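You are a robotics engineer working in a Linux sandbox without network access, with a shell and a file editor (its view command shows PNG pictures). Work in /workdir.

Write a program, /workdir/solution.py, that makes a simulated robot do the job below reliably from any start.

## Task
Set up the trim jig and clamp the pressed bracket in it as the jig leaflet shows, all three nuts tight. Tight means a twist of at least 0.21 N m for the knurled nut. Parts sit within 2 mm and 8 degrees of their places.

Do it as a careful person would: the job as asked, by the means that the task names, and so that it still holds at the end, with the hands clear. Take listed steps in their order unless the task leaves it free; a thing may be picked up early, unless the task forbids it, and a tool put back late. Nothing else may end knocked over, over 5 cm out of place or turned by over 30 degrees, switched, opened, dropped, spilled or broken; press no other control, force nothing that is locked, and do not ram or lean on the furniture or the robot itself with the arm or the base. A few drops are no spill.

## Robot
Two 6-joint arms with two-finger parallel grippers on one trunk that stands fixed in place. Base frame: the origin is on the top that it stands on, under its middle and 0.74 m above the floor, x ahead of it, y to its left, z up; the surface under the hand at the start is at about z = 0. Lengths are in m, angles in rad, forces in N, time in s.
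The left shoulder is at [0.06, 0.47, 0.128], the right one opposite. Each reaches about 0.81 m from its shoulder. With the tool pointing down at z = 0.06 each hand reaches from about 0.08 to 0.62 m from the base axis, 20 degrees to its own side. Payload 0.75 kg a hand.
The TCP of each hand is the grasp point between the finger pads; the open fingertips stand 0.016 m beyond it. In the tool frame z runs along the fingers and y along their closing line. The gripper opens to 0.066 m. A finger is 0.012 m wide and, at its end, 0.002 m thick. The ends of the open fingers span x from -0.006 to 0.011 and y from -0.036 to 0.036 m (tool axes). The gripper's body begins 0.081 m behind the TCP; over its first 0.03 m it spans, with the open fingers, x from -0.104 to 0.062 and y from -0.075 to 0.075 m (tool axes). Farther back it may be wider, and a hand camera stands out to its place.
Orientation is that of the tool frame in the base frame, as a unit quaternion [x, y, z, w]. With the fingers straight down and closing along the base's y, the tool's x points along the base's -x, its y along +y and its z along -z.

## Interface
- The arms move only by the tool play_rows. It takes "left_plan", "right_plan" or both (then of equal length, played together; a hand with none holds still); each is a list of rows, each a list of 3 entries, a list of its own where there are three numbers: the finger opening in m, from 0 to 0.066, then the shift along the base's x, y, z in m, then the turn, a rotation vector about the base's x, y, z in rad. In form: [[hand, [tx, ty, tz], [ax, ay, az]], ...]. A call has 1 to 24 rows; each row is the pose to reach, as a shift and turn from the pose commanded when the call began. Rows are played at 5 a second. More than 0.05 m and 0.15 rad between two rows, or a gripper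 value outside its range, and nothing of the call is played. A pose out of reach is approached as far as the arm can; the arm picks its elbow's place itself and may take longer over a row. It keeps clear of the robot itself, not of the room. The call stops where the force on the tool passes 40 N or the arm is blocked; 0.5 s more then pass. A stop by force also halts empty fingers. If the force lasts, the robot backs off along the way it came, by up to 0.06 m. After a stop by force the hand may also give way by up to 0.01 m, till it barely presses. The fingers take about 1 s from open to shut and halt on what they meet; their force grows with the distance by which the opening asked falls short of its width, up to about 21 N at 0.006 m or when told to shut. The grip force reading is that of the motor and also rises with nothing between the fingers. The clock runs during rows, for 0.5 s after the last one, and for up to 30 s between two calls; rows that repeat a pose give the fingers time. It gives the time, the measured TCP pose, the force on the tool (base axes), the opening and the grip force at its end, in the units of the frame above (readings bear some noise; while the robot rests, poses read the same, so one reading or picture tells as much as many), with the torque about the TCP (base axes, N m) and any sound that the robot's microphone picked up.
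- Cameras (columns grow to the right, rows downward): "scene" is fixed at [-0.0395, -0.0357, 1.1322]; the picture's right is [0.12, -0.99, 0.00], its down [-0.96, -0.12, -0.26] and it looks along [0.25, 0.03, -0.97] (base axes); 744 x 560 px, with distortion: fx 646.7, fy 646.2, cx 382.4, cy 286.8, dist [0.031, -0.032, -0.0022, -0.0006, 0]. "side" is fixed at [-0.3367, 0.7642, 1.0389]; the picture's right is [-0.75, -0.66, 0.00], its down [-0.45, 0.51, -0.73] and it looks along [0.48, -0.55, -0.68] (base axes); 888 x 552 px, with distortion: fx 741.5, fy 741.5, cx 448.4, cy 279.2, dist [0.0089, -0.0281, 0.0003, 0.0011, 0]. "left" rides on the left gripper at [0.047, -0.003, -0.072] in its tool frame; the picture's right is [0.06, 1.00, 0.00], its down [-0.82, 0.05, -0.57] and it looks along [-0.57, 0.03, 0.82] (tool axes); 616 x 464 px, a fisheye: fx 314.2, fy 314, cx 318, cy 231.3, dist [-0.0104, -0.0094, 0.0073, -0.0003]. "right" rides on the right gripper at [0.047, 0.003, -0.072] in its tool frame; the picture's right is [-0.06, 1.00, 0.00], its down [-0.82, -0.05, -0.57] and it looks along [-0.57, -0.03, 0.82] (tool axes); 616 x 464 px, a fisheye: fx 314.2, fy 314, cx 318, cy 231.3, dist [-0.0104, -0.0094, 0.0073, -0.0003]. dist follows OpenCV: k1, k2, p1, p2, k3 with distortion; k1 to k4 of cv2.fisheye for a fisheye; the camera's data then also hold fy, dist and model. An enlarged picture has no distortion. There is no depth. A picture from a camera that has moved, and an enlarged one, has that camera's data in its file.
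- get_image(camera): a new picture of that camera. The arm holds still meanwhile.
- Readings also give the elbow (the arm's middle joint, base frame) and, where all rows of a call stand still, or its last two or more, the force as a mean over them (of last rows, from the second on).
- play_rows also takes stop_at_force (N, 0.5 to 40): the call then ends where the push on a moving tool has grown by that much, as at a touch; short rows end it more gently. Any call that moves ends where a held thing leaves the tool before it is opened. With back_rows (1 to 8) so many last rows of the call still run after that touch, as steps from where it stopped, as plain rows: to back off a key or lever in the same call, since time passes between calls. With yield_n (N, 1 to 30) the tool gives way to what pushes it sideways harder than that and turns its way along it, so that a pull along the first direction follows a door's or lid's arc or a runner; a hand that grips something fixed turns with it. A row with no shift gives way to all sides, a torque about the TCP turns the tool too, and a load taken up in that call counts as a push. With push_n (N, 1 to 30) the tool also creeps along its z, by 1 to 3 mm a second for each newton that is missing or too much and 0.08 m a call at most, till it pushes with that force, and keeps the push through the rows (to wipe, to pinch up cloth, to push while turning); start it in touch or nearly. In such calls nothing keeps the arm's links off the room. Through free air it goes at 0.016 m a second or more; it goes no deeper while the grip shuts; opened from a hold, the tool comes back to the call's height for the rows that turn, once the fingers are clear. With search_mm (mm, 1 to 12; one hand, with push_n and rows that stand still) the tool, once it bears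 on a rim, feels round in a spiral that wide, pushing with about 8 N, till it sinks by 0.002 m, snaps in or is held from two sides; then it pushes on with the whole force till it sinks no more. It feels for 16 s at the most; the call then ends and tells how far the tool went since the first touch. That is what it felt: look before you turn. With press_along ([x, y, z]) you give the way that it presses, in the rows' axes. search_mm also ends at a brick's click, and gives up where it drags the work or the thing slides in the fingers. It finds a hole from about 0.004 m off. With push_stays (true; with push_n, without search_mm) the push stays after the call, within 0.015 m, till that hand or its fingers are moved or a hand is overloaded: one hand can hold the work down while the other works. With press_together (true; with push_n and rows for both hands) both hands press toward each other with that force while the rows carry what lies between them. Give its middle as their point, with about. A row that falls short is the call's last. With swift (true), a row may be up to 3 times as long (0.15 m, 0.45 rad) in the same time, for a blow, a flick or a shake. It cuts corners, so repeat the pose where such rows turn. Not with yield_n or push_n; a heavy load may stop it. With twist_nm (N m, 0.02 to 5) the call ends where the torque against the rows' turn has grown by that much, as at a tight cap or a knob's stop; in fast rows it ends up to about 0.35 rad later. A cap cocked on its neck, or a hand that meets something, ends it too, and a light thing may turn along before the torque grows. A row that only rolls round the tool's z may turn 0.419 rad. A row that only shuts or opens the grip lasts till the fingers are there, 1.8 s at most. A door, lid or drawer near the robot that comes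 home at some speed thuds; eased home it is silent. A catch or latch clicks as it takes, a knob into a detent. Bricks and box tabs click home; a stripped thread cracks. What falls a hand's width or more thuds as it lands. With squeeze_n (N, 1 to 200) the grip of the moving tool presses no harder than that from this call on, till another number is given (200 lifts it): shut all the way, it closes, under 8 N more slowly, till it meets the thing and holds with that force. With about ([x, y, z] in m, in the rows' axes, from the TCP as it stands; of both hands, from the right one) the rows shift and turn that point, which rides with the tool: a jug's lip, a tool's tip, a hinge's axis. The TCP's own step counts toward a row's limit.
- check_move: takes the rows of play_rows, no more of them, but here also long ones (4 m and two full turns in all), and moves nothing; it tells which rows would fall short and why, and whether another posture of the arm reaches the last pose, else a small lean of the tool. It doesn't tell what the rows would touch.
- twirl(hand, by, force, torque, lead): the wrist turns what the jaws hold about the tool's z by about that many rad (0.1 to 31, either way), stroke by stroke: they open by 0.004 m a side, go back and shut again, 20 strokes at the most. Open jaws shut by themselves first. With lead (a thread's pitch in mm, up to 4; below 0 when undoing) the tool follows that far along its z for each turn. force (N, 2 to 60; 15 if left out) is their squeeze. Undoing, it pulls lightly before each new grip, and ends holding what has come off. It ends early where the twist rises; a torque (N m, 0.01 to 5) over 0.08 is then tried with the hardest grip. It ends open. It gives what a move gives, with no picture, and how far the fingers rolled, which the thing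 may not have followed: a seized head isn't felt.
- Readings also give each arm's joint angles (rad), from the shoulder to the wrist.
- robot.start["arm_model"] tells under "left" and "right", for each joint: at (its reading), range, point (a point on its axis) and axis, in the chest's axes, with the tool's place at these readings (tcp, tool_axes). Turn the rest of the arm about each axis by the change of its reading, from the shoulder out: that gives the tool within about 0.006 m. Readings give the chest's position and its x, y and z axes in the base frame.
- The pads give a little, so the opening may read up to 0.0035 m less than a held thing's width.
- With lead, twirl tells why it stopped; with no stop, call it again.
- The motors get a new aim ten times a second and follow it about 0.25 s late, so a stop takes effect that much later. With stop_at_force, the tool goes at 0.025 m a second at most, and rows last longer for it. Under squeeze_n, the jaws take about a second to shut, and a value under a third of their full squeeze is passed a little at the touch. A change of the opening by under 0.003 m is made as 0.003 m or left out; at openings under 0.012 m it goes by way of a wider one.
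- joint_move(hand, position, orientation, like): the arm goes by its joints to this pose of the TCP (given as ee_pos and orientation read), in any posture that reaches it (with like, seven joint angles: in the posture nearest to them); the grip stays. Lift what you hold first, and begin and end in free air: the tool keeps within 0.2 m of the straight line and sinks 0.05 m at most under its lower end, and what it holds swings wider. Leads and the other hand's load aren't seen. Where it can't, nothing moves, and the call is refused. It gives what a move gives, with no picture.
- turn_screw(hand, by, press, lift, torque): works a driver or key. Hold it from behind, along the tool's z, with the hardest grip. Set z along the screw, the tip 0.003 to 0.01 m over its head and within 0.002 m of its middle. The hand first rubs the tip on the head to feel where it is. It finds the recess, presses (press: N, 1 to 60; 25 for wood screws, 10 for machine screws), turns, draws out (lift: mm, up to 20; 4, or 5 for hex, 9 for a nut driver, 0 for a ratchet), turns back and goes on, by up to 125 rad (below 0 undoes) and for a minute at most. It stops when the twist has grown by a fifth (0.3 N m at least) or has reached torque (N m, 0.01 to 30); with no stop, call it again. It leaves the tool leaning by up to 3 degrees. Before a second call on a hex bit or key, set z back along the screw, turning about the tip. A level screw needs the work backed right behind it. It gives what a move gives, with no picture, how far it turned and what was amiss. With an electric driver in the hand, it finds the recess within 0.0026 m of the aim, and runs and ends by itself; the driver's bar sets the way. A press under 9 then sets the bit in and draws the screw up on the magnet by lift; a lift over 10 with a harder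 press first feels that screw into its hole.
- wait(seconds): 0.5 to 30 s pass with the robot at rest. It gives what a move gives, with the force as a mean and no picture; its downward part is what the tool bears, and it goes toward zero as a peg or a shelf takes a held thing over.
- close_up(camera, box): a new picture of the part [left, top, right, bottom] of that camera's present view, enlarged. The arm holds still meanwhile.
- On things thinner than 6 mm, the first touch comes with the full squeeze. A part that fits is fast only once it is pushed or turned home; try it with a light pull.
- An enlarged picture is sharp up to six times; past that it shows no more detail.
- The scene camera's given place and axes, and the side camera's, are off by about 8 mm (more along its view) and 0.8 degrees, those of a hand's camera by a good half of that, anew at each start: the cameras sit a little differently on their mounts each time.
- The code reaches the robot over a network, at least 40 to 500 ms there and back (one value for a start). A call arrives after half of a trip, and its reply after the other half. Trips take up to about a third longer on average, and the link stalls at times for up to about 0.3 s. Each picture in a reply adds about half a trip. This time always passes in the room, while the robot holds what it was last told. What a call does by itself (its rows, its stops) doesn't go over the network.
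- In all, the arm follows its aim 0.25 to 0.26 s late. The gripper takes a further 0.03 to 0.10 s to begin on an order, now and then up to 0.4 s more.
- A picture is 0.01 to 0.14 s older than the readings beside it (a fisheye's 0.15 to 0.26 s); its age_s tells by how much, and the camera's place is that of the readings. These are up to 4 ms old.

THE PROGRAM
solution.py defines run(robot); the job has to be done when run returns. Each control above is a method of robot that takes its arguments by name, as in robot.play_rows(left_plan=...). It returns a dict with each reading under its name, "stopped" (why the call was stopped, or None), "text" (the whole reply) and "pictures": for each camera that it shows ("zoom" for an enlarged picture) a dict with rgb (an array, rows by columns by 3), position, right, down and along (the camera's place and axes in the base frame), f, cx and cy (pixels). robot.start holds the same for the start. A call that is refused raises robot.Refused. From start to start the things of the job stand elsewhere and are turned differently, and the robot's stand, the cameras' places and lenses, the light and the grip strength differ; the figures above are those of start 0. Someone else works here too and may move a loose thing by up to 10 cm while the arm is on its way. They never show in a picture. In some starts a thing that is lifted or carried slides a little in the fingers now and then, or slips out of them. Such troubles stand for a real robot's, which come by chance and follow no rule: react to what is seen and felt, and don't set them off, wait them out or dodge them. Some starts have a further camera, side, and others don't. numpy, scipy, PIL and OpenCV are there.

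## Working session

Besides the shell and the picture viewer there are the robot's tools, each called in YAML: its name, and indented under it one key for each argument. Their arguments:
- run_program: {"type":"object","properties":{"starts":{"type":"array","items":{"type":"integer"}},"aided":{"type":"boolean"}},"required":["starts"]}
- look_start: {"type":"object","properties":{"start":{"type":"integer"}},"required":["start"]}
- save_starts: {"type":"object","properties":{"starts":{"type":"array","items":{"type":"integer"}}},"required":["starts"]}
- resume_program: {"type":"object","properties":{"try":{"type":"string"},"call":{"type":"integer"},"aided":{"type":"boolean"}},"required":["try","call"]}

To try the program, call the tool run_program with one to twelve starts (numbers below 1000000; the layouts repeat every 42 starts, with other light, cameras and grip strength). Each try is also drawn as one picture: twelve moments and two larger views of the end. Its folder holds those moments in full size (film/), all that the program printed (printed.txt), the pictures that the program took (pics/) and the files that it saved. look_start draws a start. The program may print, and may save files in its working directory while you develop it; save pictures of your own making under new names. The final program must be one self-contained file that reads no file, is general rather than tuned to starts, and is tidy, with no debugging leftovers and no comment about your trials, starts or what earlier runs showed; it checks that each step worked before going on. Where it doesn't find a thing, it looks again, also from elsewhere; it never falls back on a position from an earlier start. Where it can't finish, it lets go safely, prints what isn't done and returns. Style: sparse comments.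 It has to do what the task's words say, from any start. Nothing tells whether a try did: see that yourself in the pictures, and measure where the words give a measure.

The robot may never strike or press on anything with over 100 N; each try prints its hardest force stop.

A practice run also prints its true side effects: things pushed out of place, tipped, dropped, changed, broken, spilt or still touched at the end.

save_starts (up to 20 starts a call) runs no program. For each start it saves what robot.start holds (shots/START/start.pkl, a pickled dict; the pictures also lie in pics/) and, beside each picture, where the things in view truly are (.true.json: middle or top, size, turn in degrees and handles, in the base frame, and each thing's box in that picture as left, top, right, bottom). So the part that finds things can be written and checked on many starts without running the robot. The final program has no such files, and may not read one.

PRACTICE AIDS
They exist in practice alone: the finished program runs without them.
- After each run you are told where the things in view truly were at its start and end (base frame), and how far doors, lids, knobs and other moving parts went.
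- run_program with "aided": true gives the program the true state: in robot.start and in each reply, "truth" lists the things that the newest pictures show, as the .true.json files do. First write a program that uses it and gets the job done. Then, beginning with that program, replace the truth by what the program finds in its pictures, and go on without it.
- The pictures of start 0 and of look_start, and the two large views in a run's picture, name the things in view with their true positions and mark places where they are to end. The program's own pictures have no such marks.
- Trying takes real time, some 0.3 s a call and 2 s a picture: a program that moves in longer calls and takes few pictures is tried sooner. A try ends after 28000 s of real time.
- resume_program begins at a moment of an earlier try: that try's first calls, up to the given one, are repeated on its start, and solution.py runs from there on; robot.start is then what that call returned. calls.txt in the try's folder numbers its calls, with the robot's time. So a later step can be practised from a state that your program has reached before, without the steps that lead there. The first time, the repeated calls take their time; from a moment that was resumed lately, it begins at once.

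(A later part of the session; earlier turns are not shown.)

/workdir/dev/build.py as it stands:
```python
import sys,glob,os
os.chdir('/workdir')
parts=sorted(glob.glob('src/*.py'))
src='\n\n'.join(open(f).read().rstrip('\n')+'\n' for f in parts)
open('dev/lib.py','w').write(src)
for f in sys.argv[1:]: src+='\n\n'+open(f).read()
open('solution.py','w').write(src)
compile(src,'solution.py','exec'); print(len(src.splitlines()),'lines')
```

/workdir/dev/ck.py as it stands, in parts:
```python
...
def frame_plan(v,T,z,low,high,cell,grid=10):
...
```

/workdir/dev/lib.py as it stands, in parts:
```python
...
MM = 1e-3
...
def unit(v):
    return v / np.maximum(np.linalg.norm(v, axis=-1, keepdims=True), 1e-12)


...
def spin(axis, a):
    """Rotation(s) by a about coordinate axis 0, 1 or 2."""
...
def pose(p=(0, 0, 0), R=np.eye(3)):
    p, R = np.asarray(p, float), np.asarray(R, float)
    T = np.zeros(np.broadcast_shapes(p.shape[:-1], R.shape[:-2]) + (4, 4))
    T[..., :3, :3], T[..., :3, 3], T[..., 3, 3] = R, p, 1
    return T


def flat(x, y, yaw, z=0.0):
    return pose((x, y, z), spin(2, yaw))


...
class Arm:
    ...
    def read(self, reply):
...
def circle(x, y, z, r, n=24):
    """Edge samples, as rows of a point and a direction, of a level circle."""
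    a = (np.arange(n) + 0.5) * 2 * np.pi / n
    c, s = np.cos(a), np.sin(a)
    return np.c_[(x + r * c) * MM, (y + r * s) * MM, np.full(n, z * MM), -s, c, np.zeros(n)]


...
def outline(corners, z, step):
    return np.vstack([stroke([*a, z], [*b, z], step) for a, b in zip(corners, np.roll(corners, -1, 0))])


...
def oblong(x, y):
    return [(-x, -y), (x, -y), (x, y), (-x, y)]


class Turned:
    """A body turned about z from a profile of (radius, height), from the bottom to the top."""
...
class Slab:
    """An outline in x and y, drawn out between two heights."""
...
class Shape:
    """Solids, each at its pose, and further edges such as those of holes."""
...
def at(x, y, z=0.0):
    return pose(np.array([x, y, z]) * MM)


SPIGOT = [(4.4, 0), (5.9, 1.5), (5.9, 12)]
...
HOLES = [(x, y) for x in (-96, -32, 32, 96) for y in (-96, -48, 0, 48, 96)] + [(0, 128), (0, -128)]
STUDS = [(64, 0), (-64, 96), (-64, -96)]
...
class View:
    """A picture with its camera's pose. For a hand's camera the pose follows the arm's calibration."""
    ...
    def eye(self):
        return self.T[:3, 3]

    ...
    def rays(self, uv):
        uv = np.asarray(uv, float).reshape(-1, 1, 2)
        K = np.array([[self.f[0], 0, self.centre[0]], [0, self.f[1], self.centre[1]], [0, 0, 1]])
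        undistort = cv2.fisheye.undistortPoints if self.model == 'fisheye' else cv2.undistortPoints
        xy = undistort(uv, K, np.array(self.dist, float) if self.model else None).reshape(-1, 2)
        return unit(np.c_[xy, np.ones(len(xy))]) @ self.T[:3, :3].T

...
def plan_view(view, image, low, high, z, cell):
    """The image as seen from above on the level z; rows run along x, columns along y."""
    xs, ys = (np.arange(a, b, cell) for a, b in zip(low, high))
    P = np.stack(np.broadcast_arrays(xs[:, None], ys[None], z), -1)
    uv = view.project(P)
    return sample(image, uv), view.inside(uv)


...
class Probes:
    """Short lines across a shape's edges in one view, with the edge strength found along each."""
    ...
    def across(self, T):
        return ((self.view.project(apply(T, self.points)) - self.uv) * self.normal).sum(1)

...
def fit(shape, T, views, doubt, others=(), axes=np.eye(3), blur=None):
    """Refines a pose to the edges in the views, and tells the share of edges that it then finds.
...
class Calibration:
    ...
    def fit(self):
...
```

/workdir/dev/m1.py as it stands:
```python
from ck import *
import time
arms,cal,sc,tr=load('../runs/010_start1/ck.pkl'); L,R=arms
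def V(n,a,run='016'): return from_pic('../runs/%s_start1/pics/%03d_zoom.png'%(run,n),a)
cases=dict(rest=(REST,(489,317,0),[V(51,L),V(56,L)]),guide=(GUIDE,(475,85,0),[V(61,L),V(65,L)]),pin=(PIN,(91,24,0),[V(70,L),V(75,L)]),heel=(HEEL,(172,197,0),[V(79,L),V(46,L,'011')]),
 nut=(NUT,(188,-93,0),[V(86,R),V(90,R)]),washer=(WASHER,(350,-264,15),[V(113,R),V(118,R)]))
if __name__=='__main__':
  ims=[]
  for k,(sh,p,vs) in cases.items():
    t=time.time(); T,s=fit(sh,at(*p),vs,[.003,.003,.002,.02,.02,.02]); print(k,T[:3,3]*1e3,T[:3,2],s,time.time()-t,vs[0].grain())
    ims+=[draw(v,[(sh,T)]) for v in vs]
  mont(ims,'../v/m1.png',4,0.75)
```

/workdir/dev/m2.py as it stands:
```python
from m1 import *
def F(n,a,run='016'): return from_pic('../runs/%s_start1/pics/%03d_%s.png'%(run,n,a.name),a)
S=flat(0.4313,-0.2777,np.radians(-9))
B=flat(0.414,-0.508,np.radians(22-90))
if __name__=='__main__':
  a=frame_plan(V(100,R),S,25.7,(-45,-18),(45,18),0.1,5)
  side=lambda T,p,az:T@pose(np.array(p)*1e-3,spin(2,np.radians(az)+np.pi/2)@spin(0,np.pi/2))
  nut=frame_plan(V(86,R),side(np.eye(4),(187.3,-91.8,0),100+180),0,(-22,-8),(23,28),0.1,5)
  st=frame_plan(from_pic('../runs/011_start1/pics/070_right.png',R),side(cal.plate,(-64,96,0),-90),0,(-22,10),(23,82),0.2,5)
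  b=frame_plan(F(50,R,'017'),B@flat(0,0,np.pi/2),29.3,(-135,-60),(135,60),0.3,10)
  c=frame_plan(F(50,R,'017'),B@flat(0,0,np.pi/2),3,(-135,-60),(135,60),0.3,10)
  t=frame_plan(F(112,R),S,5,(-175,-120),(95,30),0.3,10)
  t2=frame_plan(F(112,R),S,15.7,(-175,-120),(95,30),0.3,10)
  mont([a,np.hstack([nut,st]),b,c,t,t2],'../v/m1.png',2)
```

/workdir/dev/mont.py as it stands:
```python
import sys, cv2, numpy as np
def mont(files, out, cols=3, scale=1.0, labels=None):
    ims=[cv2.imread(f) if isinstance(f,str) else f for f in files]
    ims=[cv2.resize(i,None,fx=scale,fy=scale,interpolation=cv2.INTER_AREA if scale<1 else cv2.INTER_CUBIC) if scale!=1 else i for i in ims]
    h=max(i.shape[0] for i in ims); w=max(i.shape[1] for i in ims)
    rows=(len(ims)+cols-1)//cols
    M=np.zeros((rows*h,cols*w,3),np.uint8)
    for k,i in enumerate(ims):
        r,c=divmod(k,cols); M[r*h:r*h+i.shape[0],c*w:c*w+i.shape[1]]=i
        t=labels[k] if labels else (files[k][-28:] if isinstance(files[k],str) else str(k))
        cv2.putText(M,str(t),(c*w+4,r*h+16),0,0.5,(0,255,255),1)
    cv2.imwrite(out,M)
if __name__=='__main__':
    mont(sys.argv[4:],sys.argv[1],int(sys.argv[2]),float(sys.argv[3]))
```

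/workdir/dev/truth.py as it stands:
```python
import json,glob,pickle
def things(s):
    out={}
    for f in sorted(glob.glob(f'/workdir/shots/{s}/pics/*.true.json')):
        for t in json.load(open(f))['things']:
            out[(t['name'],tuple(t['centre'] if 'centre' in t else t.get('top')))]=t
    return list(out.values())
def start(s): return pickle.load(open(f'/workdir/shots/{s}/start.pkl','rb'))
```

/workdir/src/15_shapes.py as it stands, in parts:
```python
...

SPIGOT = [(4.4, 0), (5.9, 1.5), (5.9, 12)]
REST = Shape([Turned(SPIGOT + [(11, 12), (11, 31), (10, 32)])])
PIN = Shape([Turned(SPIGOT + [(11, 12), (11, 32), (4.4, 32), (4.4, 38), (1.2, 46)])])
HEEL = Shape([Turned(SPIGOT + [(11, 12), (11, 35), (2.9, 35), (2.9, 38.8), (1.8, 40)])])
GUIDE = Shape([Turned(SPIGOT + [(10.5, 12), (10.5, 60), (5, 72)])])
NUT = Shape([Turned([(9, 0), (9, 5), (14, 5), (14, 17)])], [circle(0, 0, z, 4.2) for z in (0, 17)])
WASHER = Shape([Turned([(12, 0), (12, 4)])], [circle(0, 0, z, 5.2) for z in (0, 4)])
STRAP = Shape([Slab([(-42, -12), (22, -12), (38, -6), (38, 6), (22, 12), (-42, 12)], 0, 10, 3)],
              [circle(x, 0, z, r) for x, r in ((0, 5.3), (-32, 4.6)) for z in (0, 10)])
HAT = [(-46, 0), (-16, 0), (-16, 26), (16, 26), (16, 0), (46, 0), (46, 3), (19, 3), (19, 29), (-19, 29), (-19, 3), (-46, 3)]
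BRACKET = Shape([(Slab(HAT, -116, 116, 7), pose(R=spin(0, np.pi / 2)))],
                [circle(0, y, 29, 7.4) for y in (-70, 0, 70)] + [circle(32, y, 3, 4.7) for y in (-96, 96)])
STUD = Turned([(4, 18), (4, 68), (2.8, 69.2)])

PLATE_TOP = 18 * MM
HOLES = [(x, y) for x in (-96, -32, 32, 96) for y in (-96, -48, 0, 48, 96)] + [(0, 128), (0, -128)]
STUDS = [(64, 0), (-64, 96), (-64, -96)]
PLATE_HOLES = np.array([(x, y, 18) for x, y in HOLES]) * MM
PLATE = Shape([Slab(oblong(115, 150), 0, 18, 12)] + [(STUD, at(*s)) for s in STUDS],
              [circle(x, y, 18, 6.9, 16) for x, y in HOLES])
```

View /workdir/v/m1.png

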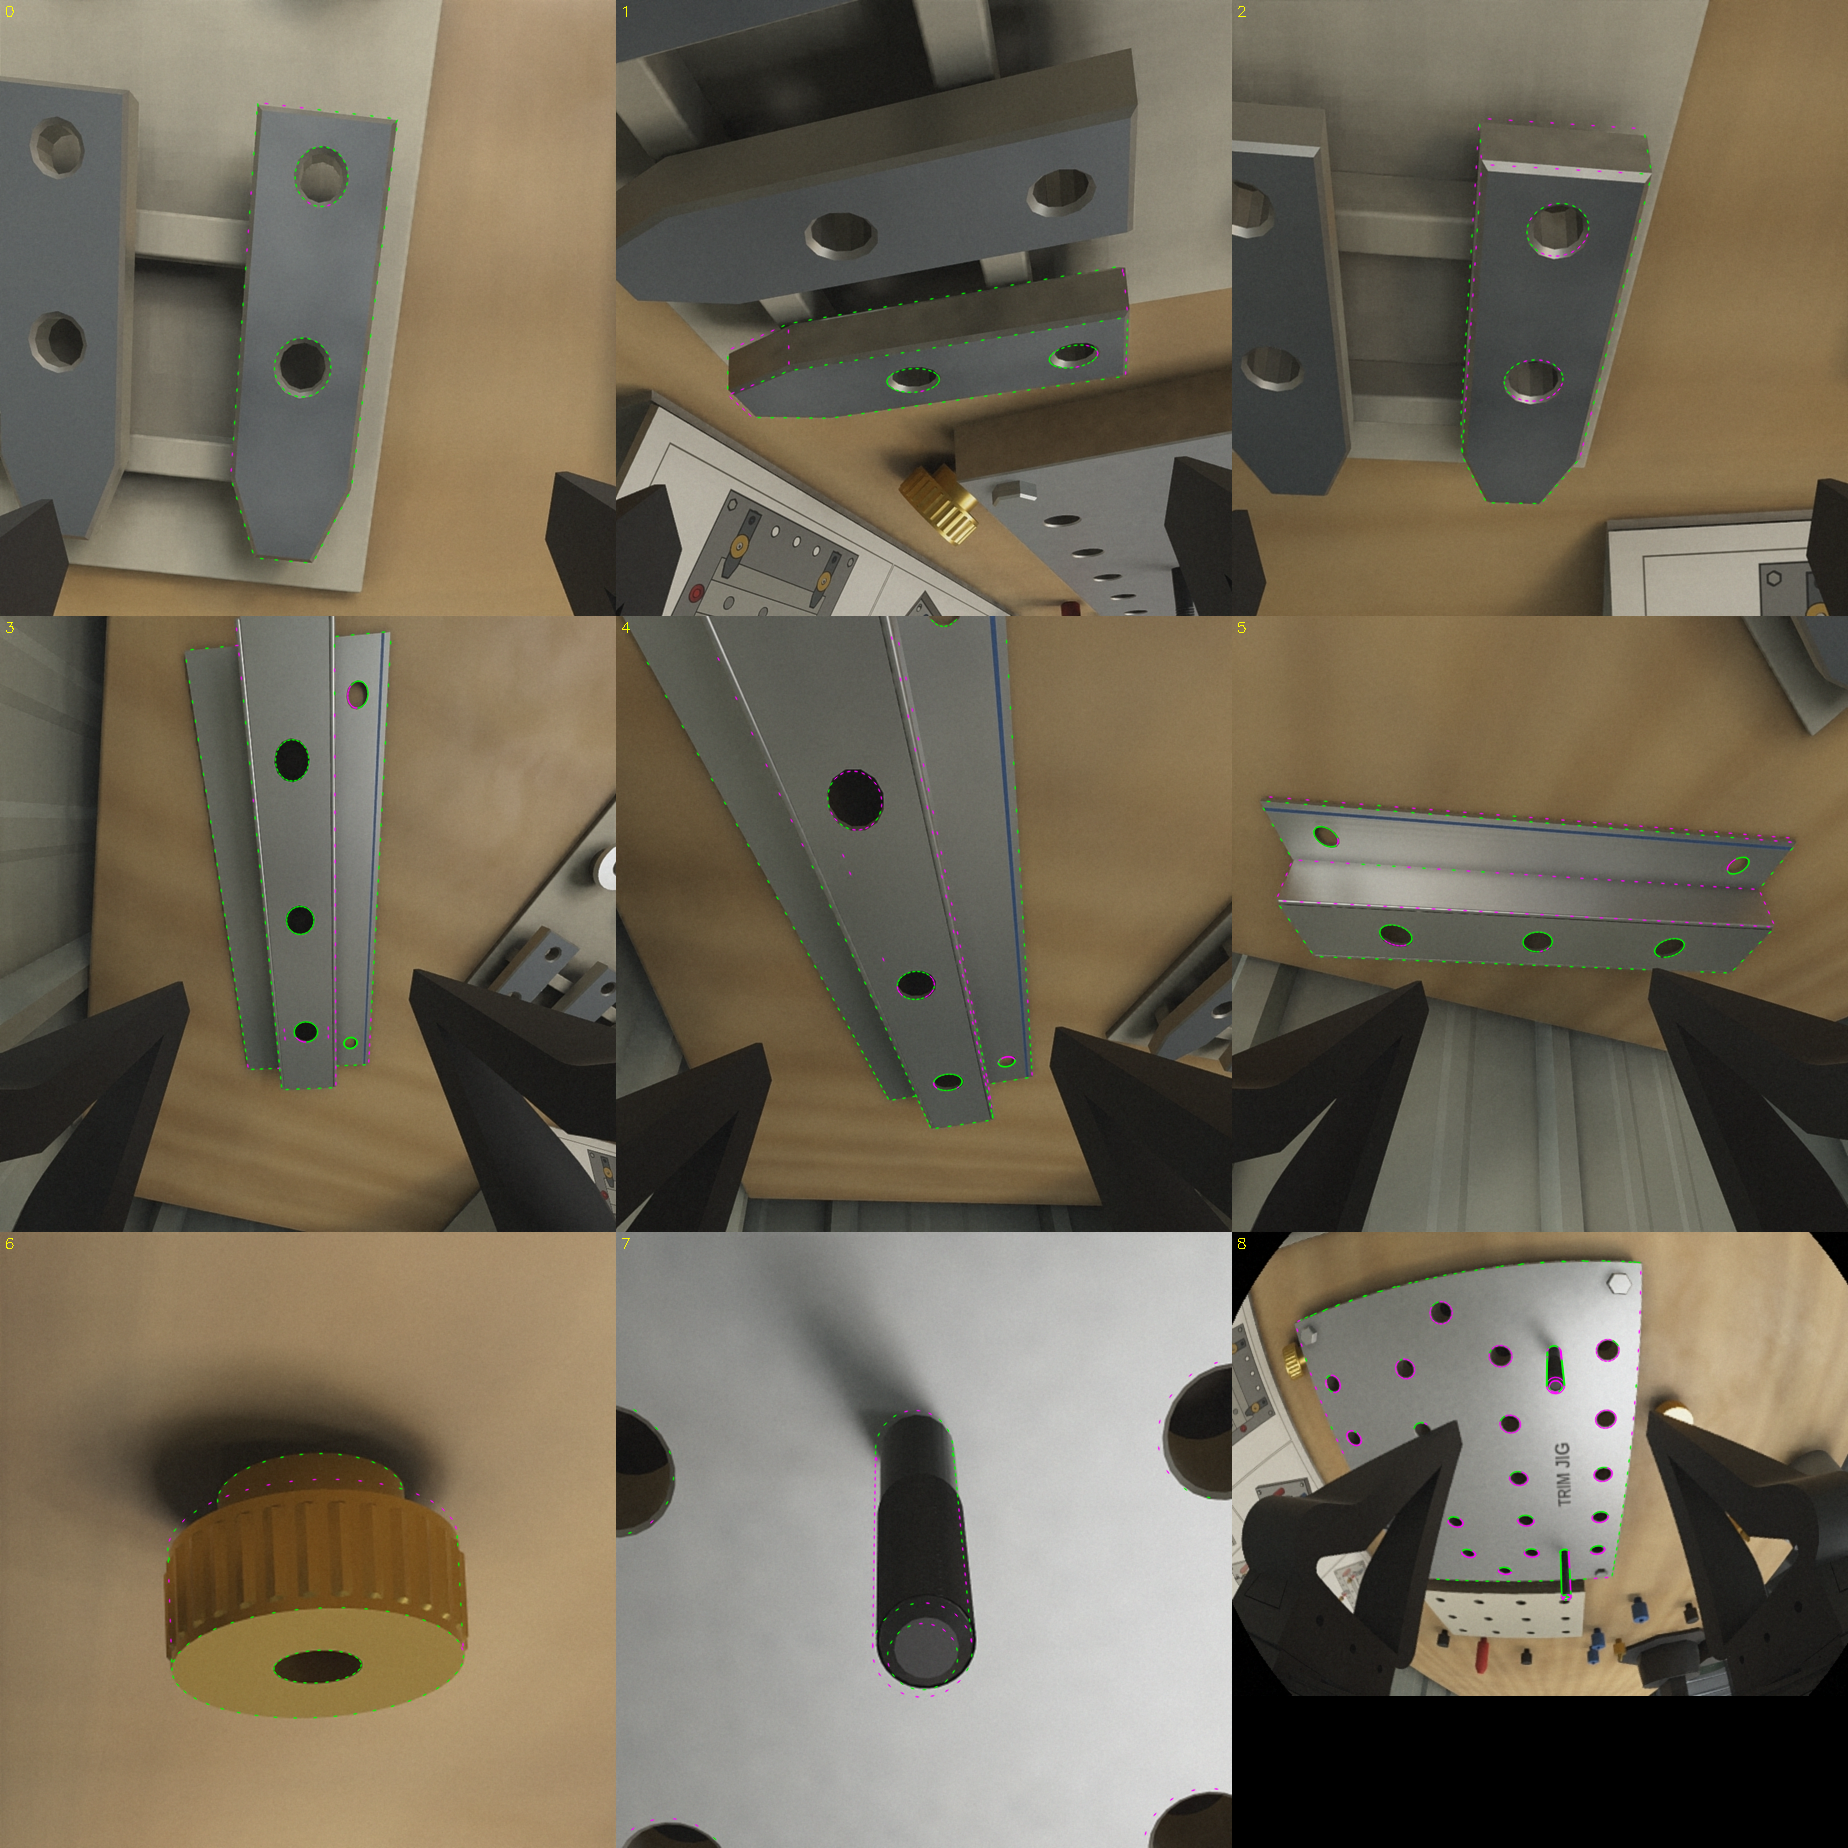

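```bash
cd /workdir/dev; cat > m4.py <<'EOF'
from m2 import *
import sys
def tune(make,p,cases,doubt,rounds=2):
    p=dict(p); Ts=[fit(make(p),T,vs,doubt)[0] for T,vs in cases]
    def score(p,refit=False):
        sh=make(p); tot=0
        for i,(_,vs) in enumerate(cases):
            T=fit(sh,Ts[i],vs,np.array(doubt)/4,blur=0.25e-3)[0]
            if refit: Ts[i]=T
            for v in vs:
                pr=Probes(v,sh,T,0.001)
                if pr.count:
                    gap=pr.offsets-pr.across(T)[:,None]; sg=np.maximum(0.12e-3*pr.scale,0.7)[:,None]
                    tot+=((pr.strength*np.exp(-.5*(gap/sg)**2)).sum(1)/sg[:,0]).mean()
        return tot
    for r in range(rounds):
        for k in p:
            d=np.array([-.6,-.3,0,.3,.6])/(1+r); s=[score({**p,k:p[k]+x}) for x in d]; i=int(np.argmax(s))
            p[k]+=d[i]+(0.5*(s[i-1]-s[i+1])/(s[i-1]-2*s[i]+s[i+1])*(d[1]-d[0]) if 0<i<4 else 0); best=score(p,True)
        print({k:round(float(v),2) for k,v in p.items()},round(best,2),flush=True)
D=[.003,.003,.002,.02,.02,.04]
w=sys.argv[1]
if w=='a':
  tune(lambda p:Shape([Turned([(p['c'],0),(p['c'],p['h']),(13.95,p['h']),(13.95,p['t'])])],[circle(0,0,p['t'],p['r'])]),dict(c=9,h=6,t=17,r=4.2),[(at(188,-93),[V(86,R)]),(at(188,-93),[V(90,R)])],D)
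  def strap(p):
    o=lambda b:[(-42+b,-12+b),(p['n'],-12+b),(38-b,-p['w']+b),(38-b,p['w']-b),(p['n'],12-b),(-42+b,12-b)]
    return Shape([Slab(o(0),p['b'],10-p['b'],3)],[outline(o(p['b']),10,3),circle(p['x'],0,10,p['r1']),circle(p['x'],0,9,p['r1']-1),circle(p['x']-32,0,10,p['r2']),circle(p['x']-32,0,9,p['r2']-1)])
  tune(strap,dict(n=22,w=6,b=0.8,x=0,r1=5.3,r2=4.6),[(S@at(2,0,15),[V(n,R)]) for n in (100,104,109)],D)
  def br(p):
    a,t,f,w=p['a'],p['t'],p['f'],p['w']
    return Shape([(Slab([(-w,0),(w,0),(w,f),(a,f),(a,t),(-a,t),(-a,f),(-w,f)],-p['l'],p['l'],7),pose(R=spin(0,np.pi/2)))],[circle(0,y,t,p['r']) for y in (-70,0,70)]+[circle(32,y,f,p['r2']) for y in (-96,96)])
  tune(br,dict(a=18.3,t=29,f=3,w=46,l=116,r=7.6,r2=4.9),[(B@flat(0,0,np.pi),[V(n,R,'017')]) for n in (51,55,60)],D,3)
else:
  def pl(p): return Shape([Slab(oblong(115,150),0,p['e'],12)]+[(Turned([(p['s0'],18),(p['s0'],30),(p['s'],31),(p['s'],p['h']-1.2),(p['s2'],p['h'])]),at(*s)) for s in STUDS],[circle(x,y,18,p['r'],16) for x,y in HOLES])
  tune(pl,dict(e=18,s0=3.5,s=3.9,h=66.5,s2=2.7,r=6.5),[(cal.plate,[F(94,R),V(95,R)])]+[(cal.plate,[s[0]]) for s in cal.sightings[7:12]],[.001,.001,.001,.005,.005,.005])
  tune(lambda p:Shape([Turned(SPIGOT+[(p['r'],12),(p['r'],p['h']),(p['t'],72)])]),dict(r=10.5,h=60,t=5),[(at(475,85),[V(61,L),V(65,L)])],D)
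  tune(lambda p:Shape([Turned(SPIGOT+[(p['r'],12),(p['r'],p['h']),(p['a'],p['h']),(p['a'],p['b']),(p['c'],46)])]),dict(r=11,h=32,a=4.4,b=38,c=1.2),[(at(91,22,1),[V(70,L),V(75,L)])],D)
  tune(lambda p:Shape([Turned(SPIGOT+[(p['r'],12),(p['r'],p['h']),(p['a'],p['h']),(p['a'],p['b']),(p['c'],40)])]),dict(r=11,h=35,a=2.9,b=38.8,c=1.8),[(at(172,196),[V(79,L),V(46,L,'011')])],D)
EOF
(timeout 560 python3 m4.py a > /tmp/a.txt &  timeout 560 python3 m4.py b > /tmp/b.txt; wait); cat /tmp/a.txt /tmp/b.txt
```

```text
{'c': 8.99, 'h': 5.98, 't': 17.0, 'r': 4.19} 1.82
{'c': 8.98, 'h': 6.01, 't': 17.05, 'r': 4.18} 1.84
{'n': 21.83, 'w': 6.09, 'b': 0.84, 'x': 0.01, 'r1': 5.32, 'r2': 4.64} 3.25
{'n': 21.76, 'w': 6.07, 'b': 0.88, 'x': 0.01, 'r1': 5.37, 'r2': 4.69} 3.25
{'a': 18.35, 't': 29.44, 'f': 3.23, 'w': 46.07, 'l': 116.1, 'r': 7.52, 'r2': 4.86} 3.58
{'a': 18.46, 't': 29.63, 'f': 3.39, 'w': 45.96, 'l': 115.96, 'r': 7.53, 'r2': 4.89} 3.63
{'a': 18.46, 't': 29.67, 'f': 3.42, 'w': 45.94, 'l': 115.98, 'r': 7.53, 'r2': 4.86} 3.63
{'e': 18.6, 's0': 3.17, 's': 3.81, 'h': 66.46, 's2': 2.7, 'r': 6.07} 9.17
{'e': 18.42, 's0': 3.13, 's': 3.95, 'h': 66.76, 's2': 2.6, 'r': 6.06} 9.42
{'r': 10.34, 'h': 60.05, 't': 5.13} 1.68
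{'r': 10.33, 'h': 60.1, 't': 5.43} 1.69
{'r': 10.89, 'h': 31.99, 'a': 4.43, 'b': 37.4, 'c': 1.25} 1.39
{'r': 10.99, 'h': 31.98, 'a': 4.41, 'b': 37.41, 'c': 1.19} 1.4
{'r': 10.98, 'h': 34.78, 'a': 2.94, 'b': 38.57, 'c': 1.79} 1.96
{'r': 10.95, 'h': 34.78, 'a': 2.98, 'b': 38.56, 'c': 1.79} 2.01
```

```bash
cd /workdir; python3 - <<'EOF'
s=open('src/15_shapes.py').read()
i=s.index("SPIGOT = ")
s=s[:i]+'''SPIGOT = [(4.4, 0), (5.9, 1.5), (5.9, 12)]
REST = Shape([Turned(SPIGOT + [(11, 12), (11, 31), (10, 32)])])
PIN = Shape([Turned(SPIGOT + [(11, 12), (11, 32), (4.4, 32), (4.4, 37.4), (1.2, 46)])])
HEEL = Shape([Turned(SPIGOT + [(11, 12), (11, 34.8), (3, 34.8), (3, 38.6), (1.8, 40)])])
GUIDE = Shape([Turned(SPIGOT + [(10.35, 12), (10.35, 60), (5.3, 72)])])
NUT = Shape([Turned([(9, 0), (9, 6), (14, 6), (14, 17)])], [circle(0, 0, z, 4.2) for z in (0, 17)])
WASHER = Shape([Turned([(12, 0), (12, 4)])], [circle(0, 0, z, 5.2) for z in (0, 4)])
STRAP = Shape([Slab([(-42, -12), (22, -12), (38, -6), (38, 6), (22, 12), (-42, 12)], 0.5, 9.5, 3)],
              [circle(x, 0, z, r) for x, r in ((0, 5.35), (-32, 4.7)) for z in (0, 10)])
HAT = [(-46, 0), (46, 0), (46, 3), (18.5, 3), (18.5, 29.2), (-18.5, 29.2), (-18.5, 3), (-46, 3)]
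BRACKET = Shape([(Slab(HAT, -116, 116, 7), pose(R=spin(0, np.pi / 2)))],
                [circle(0, y, 29.3, 7.5) for y in (-70, 0, 70)] + [circle(32, y, 3.1, 4.9) for y in (-96, 96)])
STUD = Turned([(3.2, 18), (3.2, 30), (3.9, 31), (3.9, 65.5), (2.6, 66.7)])
BOLT = Turned([(7, 18), (7, 23)])

PLATE_TOP = 18 * MM
HOLES = [(x, y) for x in (-96, -32, 32, 96) for y in (-96, -48, 0, 48, 96)] + [(0, 128), (0, -128)]
STUDS = [(64, 0), (-64, 96), (-64, -96)]
PLATE_HOLES = np.array([(x, y, 18) for x, y in HOLES]) * MM
PLATE = Shape([Slab(oblong(115, 150), 0, 18, 12)] + [(STUD, at(*s)) for s in STUDS]
              + [(BOLT, at(*b)) for b in oblong(102, 138)], [circle(x, y, 18, 6.3, 16) for x, y in HOLES])
'''
open('src/15_shapes.py','w').write(s)
EOF
python3 dev/build.py; cd dev; cat > m5.py <<'EOF'
from ck import *
import truth
ims=[]
for s in range(42):
    st=truth.start(s); v=View(st['pictures']['scene'])
    im,ok=plan_view(v,v.rgb,(-0.12,-0.85),(0.75,0.62),0.015,0.0047); ims.append(np.ascontiguousarray((im*ok[...,None])[::-1,::-1,::-1]))
mont(ims,'../v/m1.png',6)
EOF
python3 m5.py
```

```text
776 lines
```

View /workdir/v/m1.png

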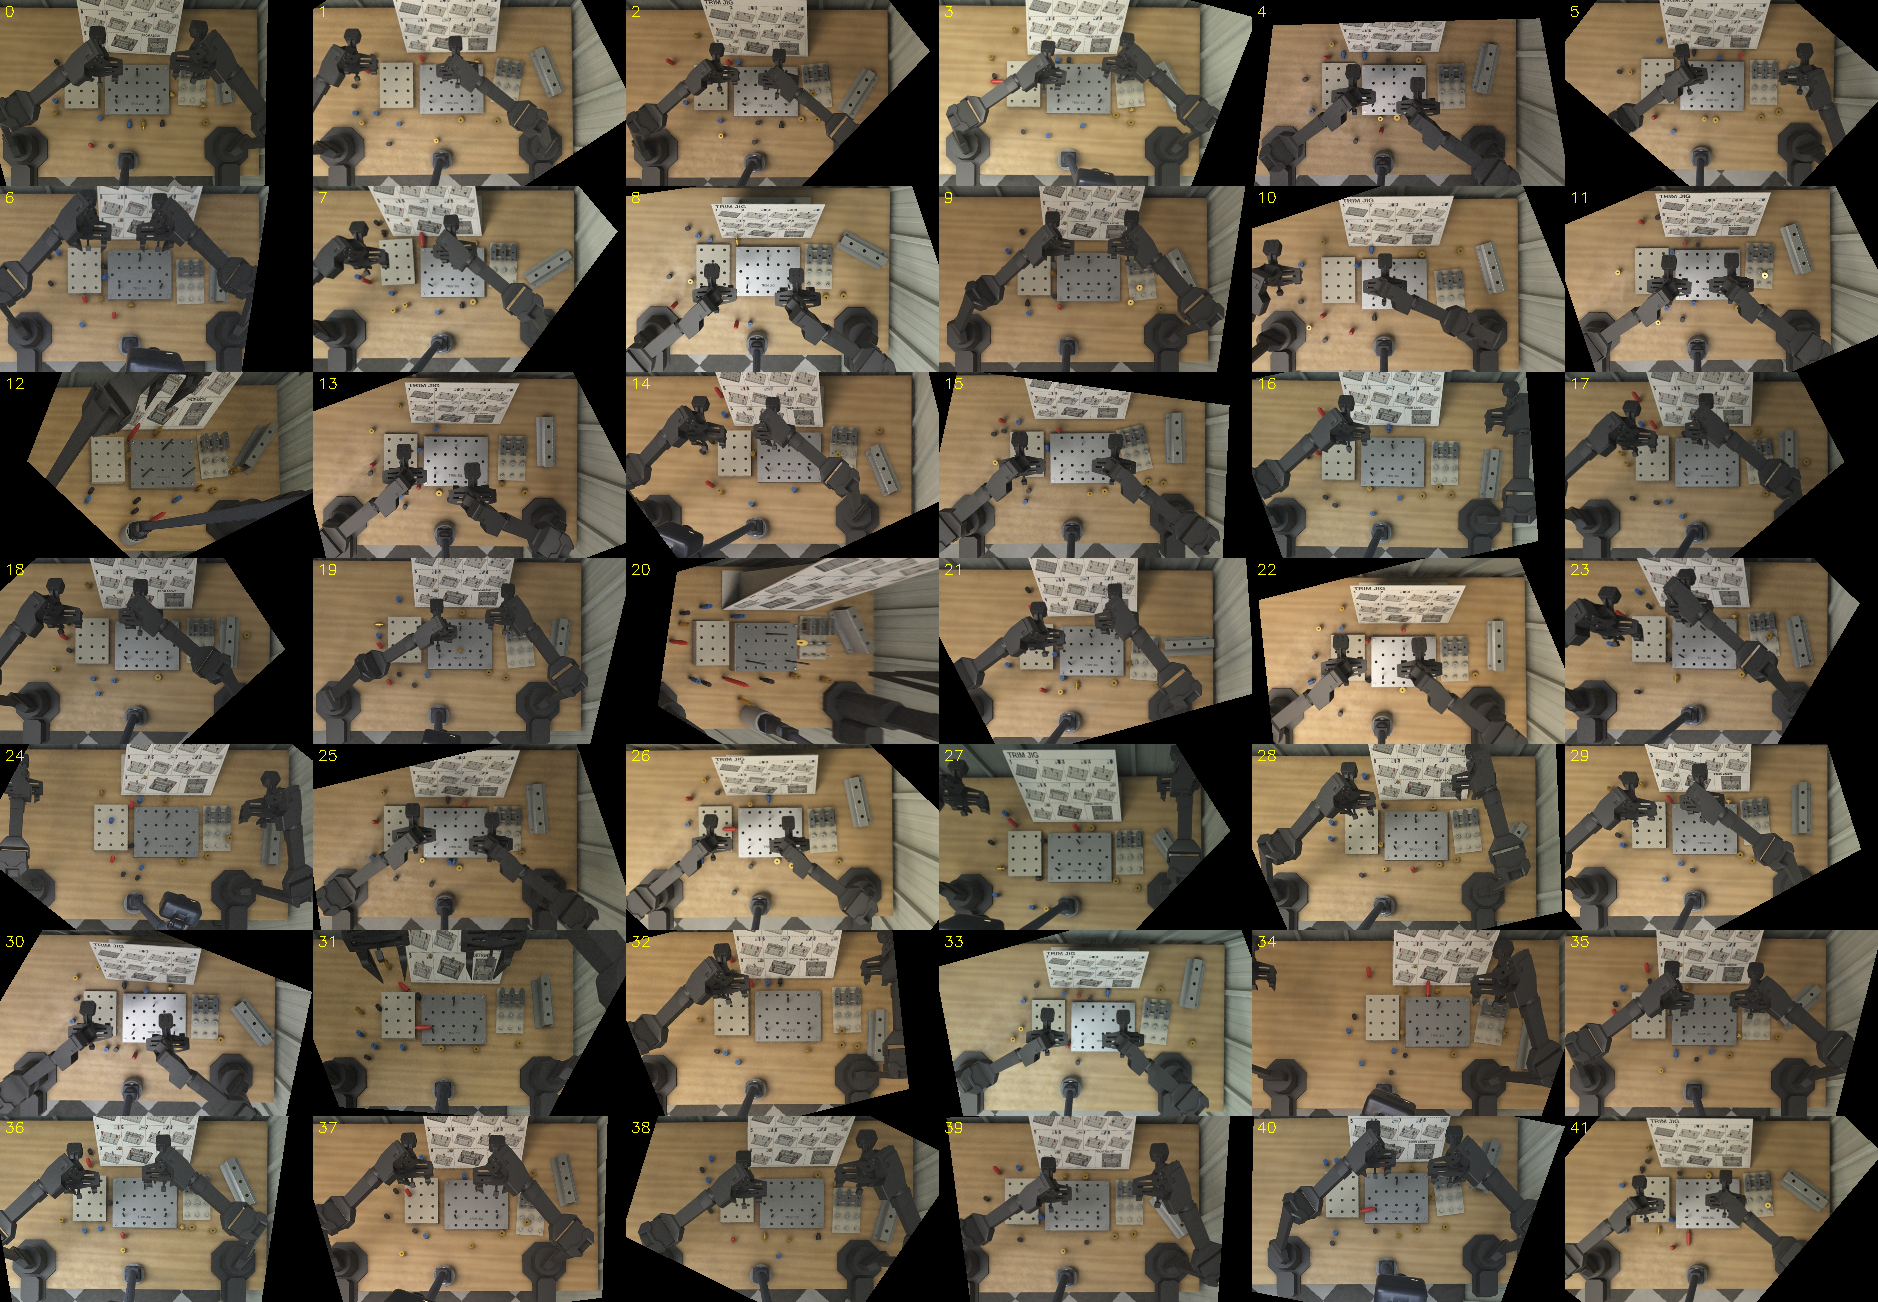

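```bash
cd /workdir/dev; cat > m5.py <<'EOF'
from m2 import *
import truth
vs=[s[0] for s in cal.sightings]
ims=[bgr(vs[0]),bgr(vs[7]),bgr(vs[8]),bgr(F(103,R)),bgr(F(69,L))]
st=truth.start(1); sd=View(st['pictures']['side']) if 'side' in st['pictures'] else None
ims.append(bgr(sd)[:464,150:766])
mont(ims,'../v/m1.png',3)
EOF
python3 m5.py
```

```text
(no output)
```

View /workdir/v/m1.png

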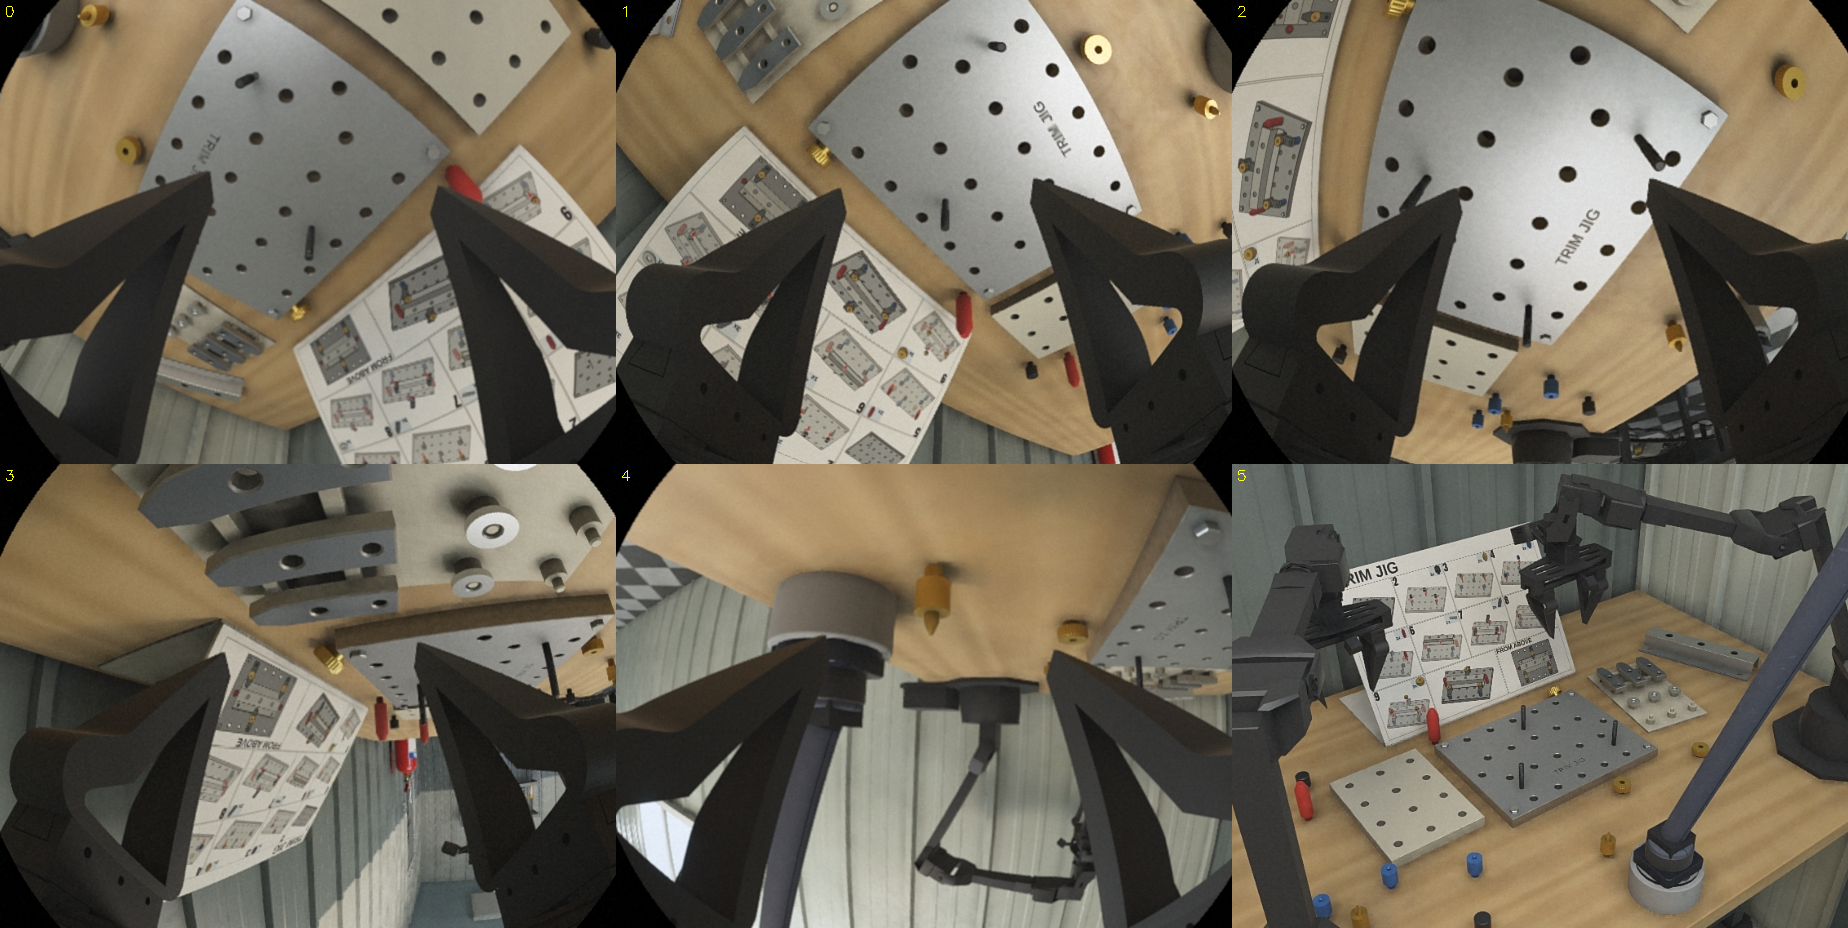

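View /workdir/shots/20/pics/000_scene.png

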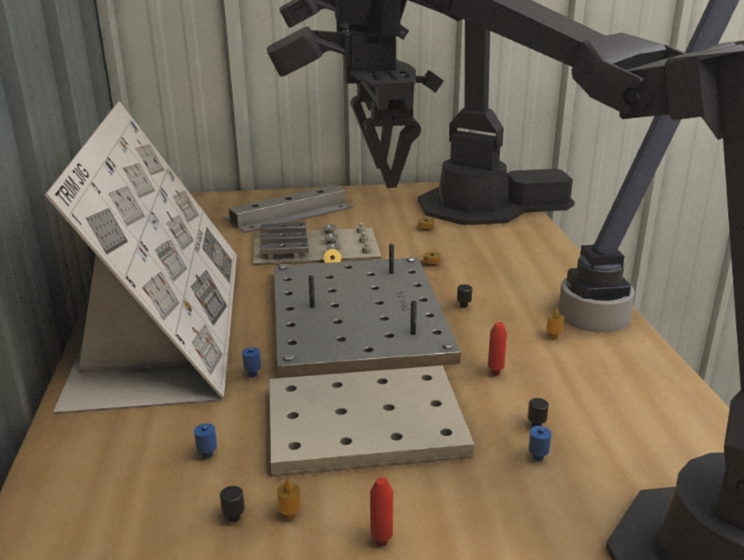

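```bash
cd /workdir/dev; cat > m5.py <<'EOF'
from m2 import *
import truth
v=View(truth.start(20)['pictures']['scene'])
def hit(v,uv,p,n):
    r=v.rays([uv])[0]; return v.eye+r*((p-v.eye)@n)/(r@n)
a,b=hit(v,(222,398),0*Z,Z),hit(v,(237,255),0*Z,Z); n=unit(a-b)
print(a*1e3,b*1e3,np.linalg.norm(a-b),(hit(v,(47,195),a,n)-a)*1e3,(hit(v,(119,102),b,n)-b)*1e3,(hit(v,(56,412),0*Z,Z)-a)*1e3)
print('mast',[hit(v,u,0*Z,Y)*1e3 for u in [(560,310),(635,318),(635,288),(622,268),(620,253),(595,245),(617,247),(675,125),(715,0),(742,0)]])
print('base',[hit(v,u,np.array([0,-.47,0]),Y)*1e3 for u in [(418,208),(441,195),(441,168),(505,168),(452,125),(573,200),(573,173)]])
print('table',[hit(v,u,0*Z,Z)*1e3 for u in [(0,490),(130,195),(540,190),(740,420)]])
vs=[s[0] for s in cal.sightings]
print('leaflet foot',hit(vs[7],(128,126),0*Z,Z)*1e3,hit(vs[0],(520,145),0*Z,Z)*1e3,hit(vs[0],(294,349),0*Z,Z)*1e3)
I=np.eye(4)
fl=sorted(glob.glob('../runs/010_start1/pics/*left.png'))
ims=[frame_plan(F(64,L),I,19,(230,100),(480,300),0.4,10),frame_plan(vs[4],I,19,(230,100),(480,300),0.4,10),frame_plan(F(99,R),S,5,(-185,-130),(65,70),0.4,10),frame_plan(F(117,R),S,5,(-185,-130),(65,70),0.4,10),
 frame_plan(F(103,R),S,15,(-185,-130),(65,70),0.4,10),frame_plan(F(117,R),S@pose([0,-.046,0],spin(0,np.pi/2)),0,(-165,-10),(-65,50),0.16,5)]
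mont(ims,'../v/m1.png',3)
EOF
python3 m5.py
```

```text
[512.48 144.43   0.  ] [ 505.97 -266.58    0.  ] 0.411059647525858 [146.75  -2.32 257.54] [148.83  -2.36 255.  ] [185.03   1.01   0.  ]
mast [array([47.69,  0.  ,  4.35]), array([-67.34,   0.  , -17.74]), array([-59.57,   0.  ,  31.45]), array([-35.35,   0.  ,  64.43]), array([-28.97,   0.  ,  87.72]), array([  8.9 ,   0.  , 102.14]), array([-23.26,   0.  ,  97.1 ]), array([-76.28,  -0.  , 263.69]), array([-98.82,   0.  , 412.9 ]), array([-133.45,    0.  ,  412.23])]
base [array([ 164.19, -470.  ,  -12.02]), array([ 119.27, -470.  ,   12.41]), array([ 121.23, -470.  ,   66.9 ]), array([  -5.27, -470.  ,   60.95]), array([ 103.28, -470.  ,  149.07]), array([-151.03, -470.  ,  -12.41]), array([-144.27, -470.  ,   44.09])]
table [array([721.32, 272.54,   0.  ]), array([ 722.81, -588.52,    0.  ]), array([ -92.67, -503.48,    0.  ]), array([-64.38, 270.02,   0.  ])]
leaflet foot [ 517.06 -261.56    0.  ] [516.73 160.62   0.  ] [ 520.32 -268.75    0.  ]
```

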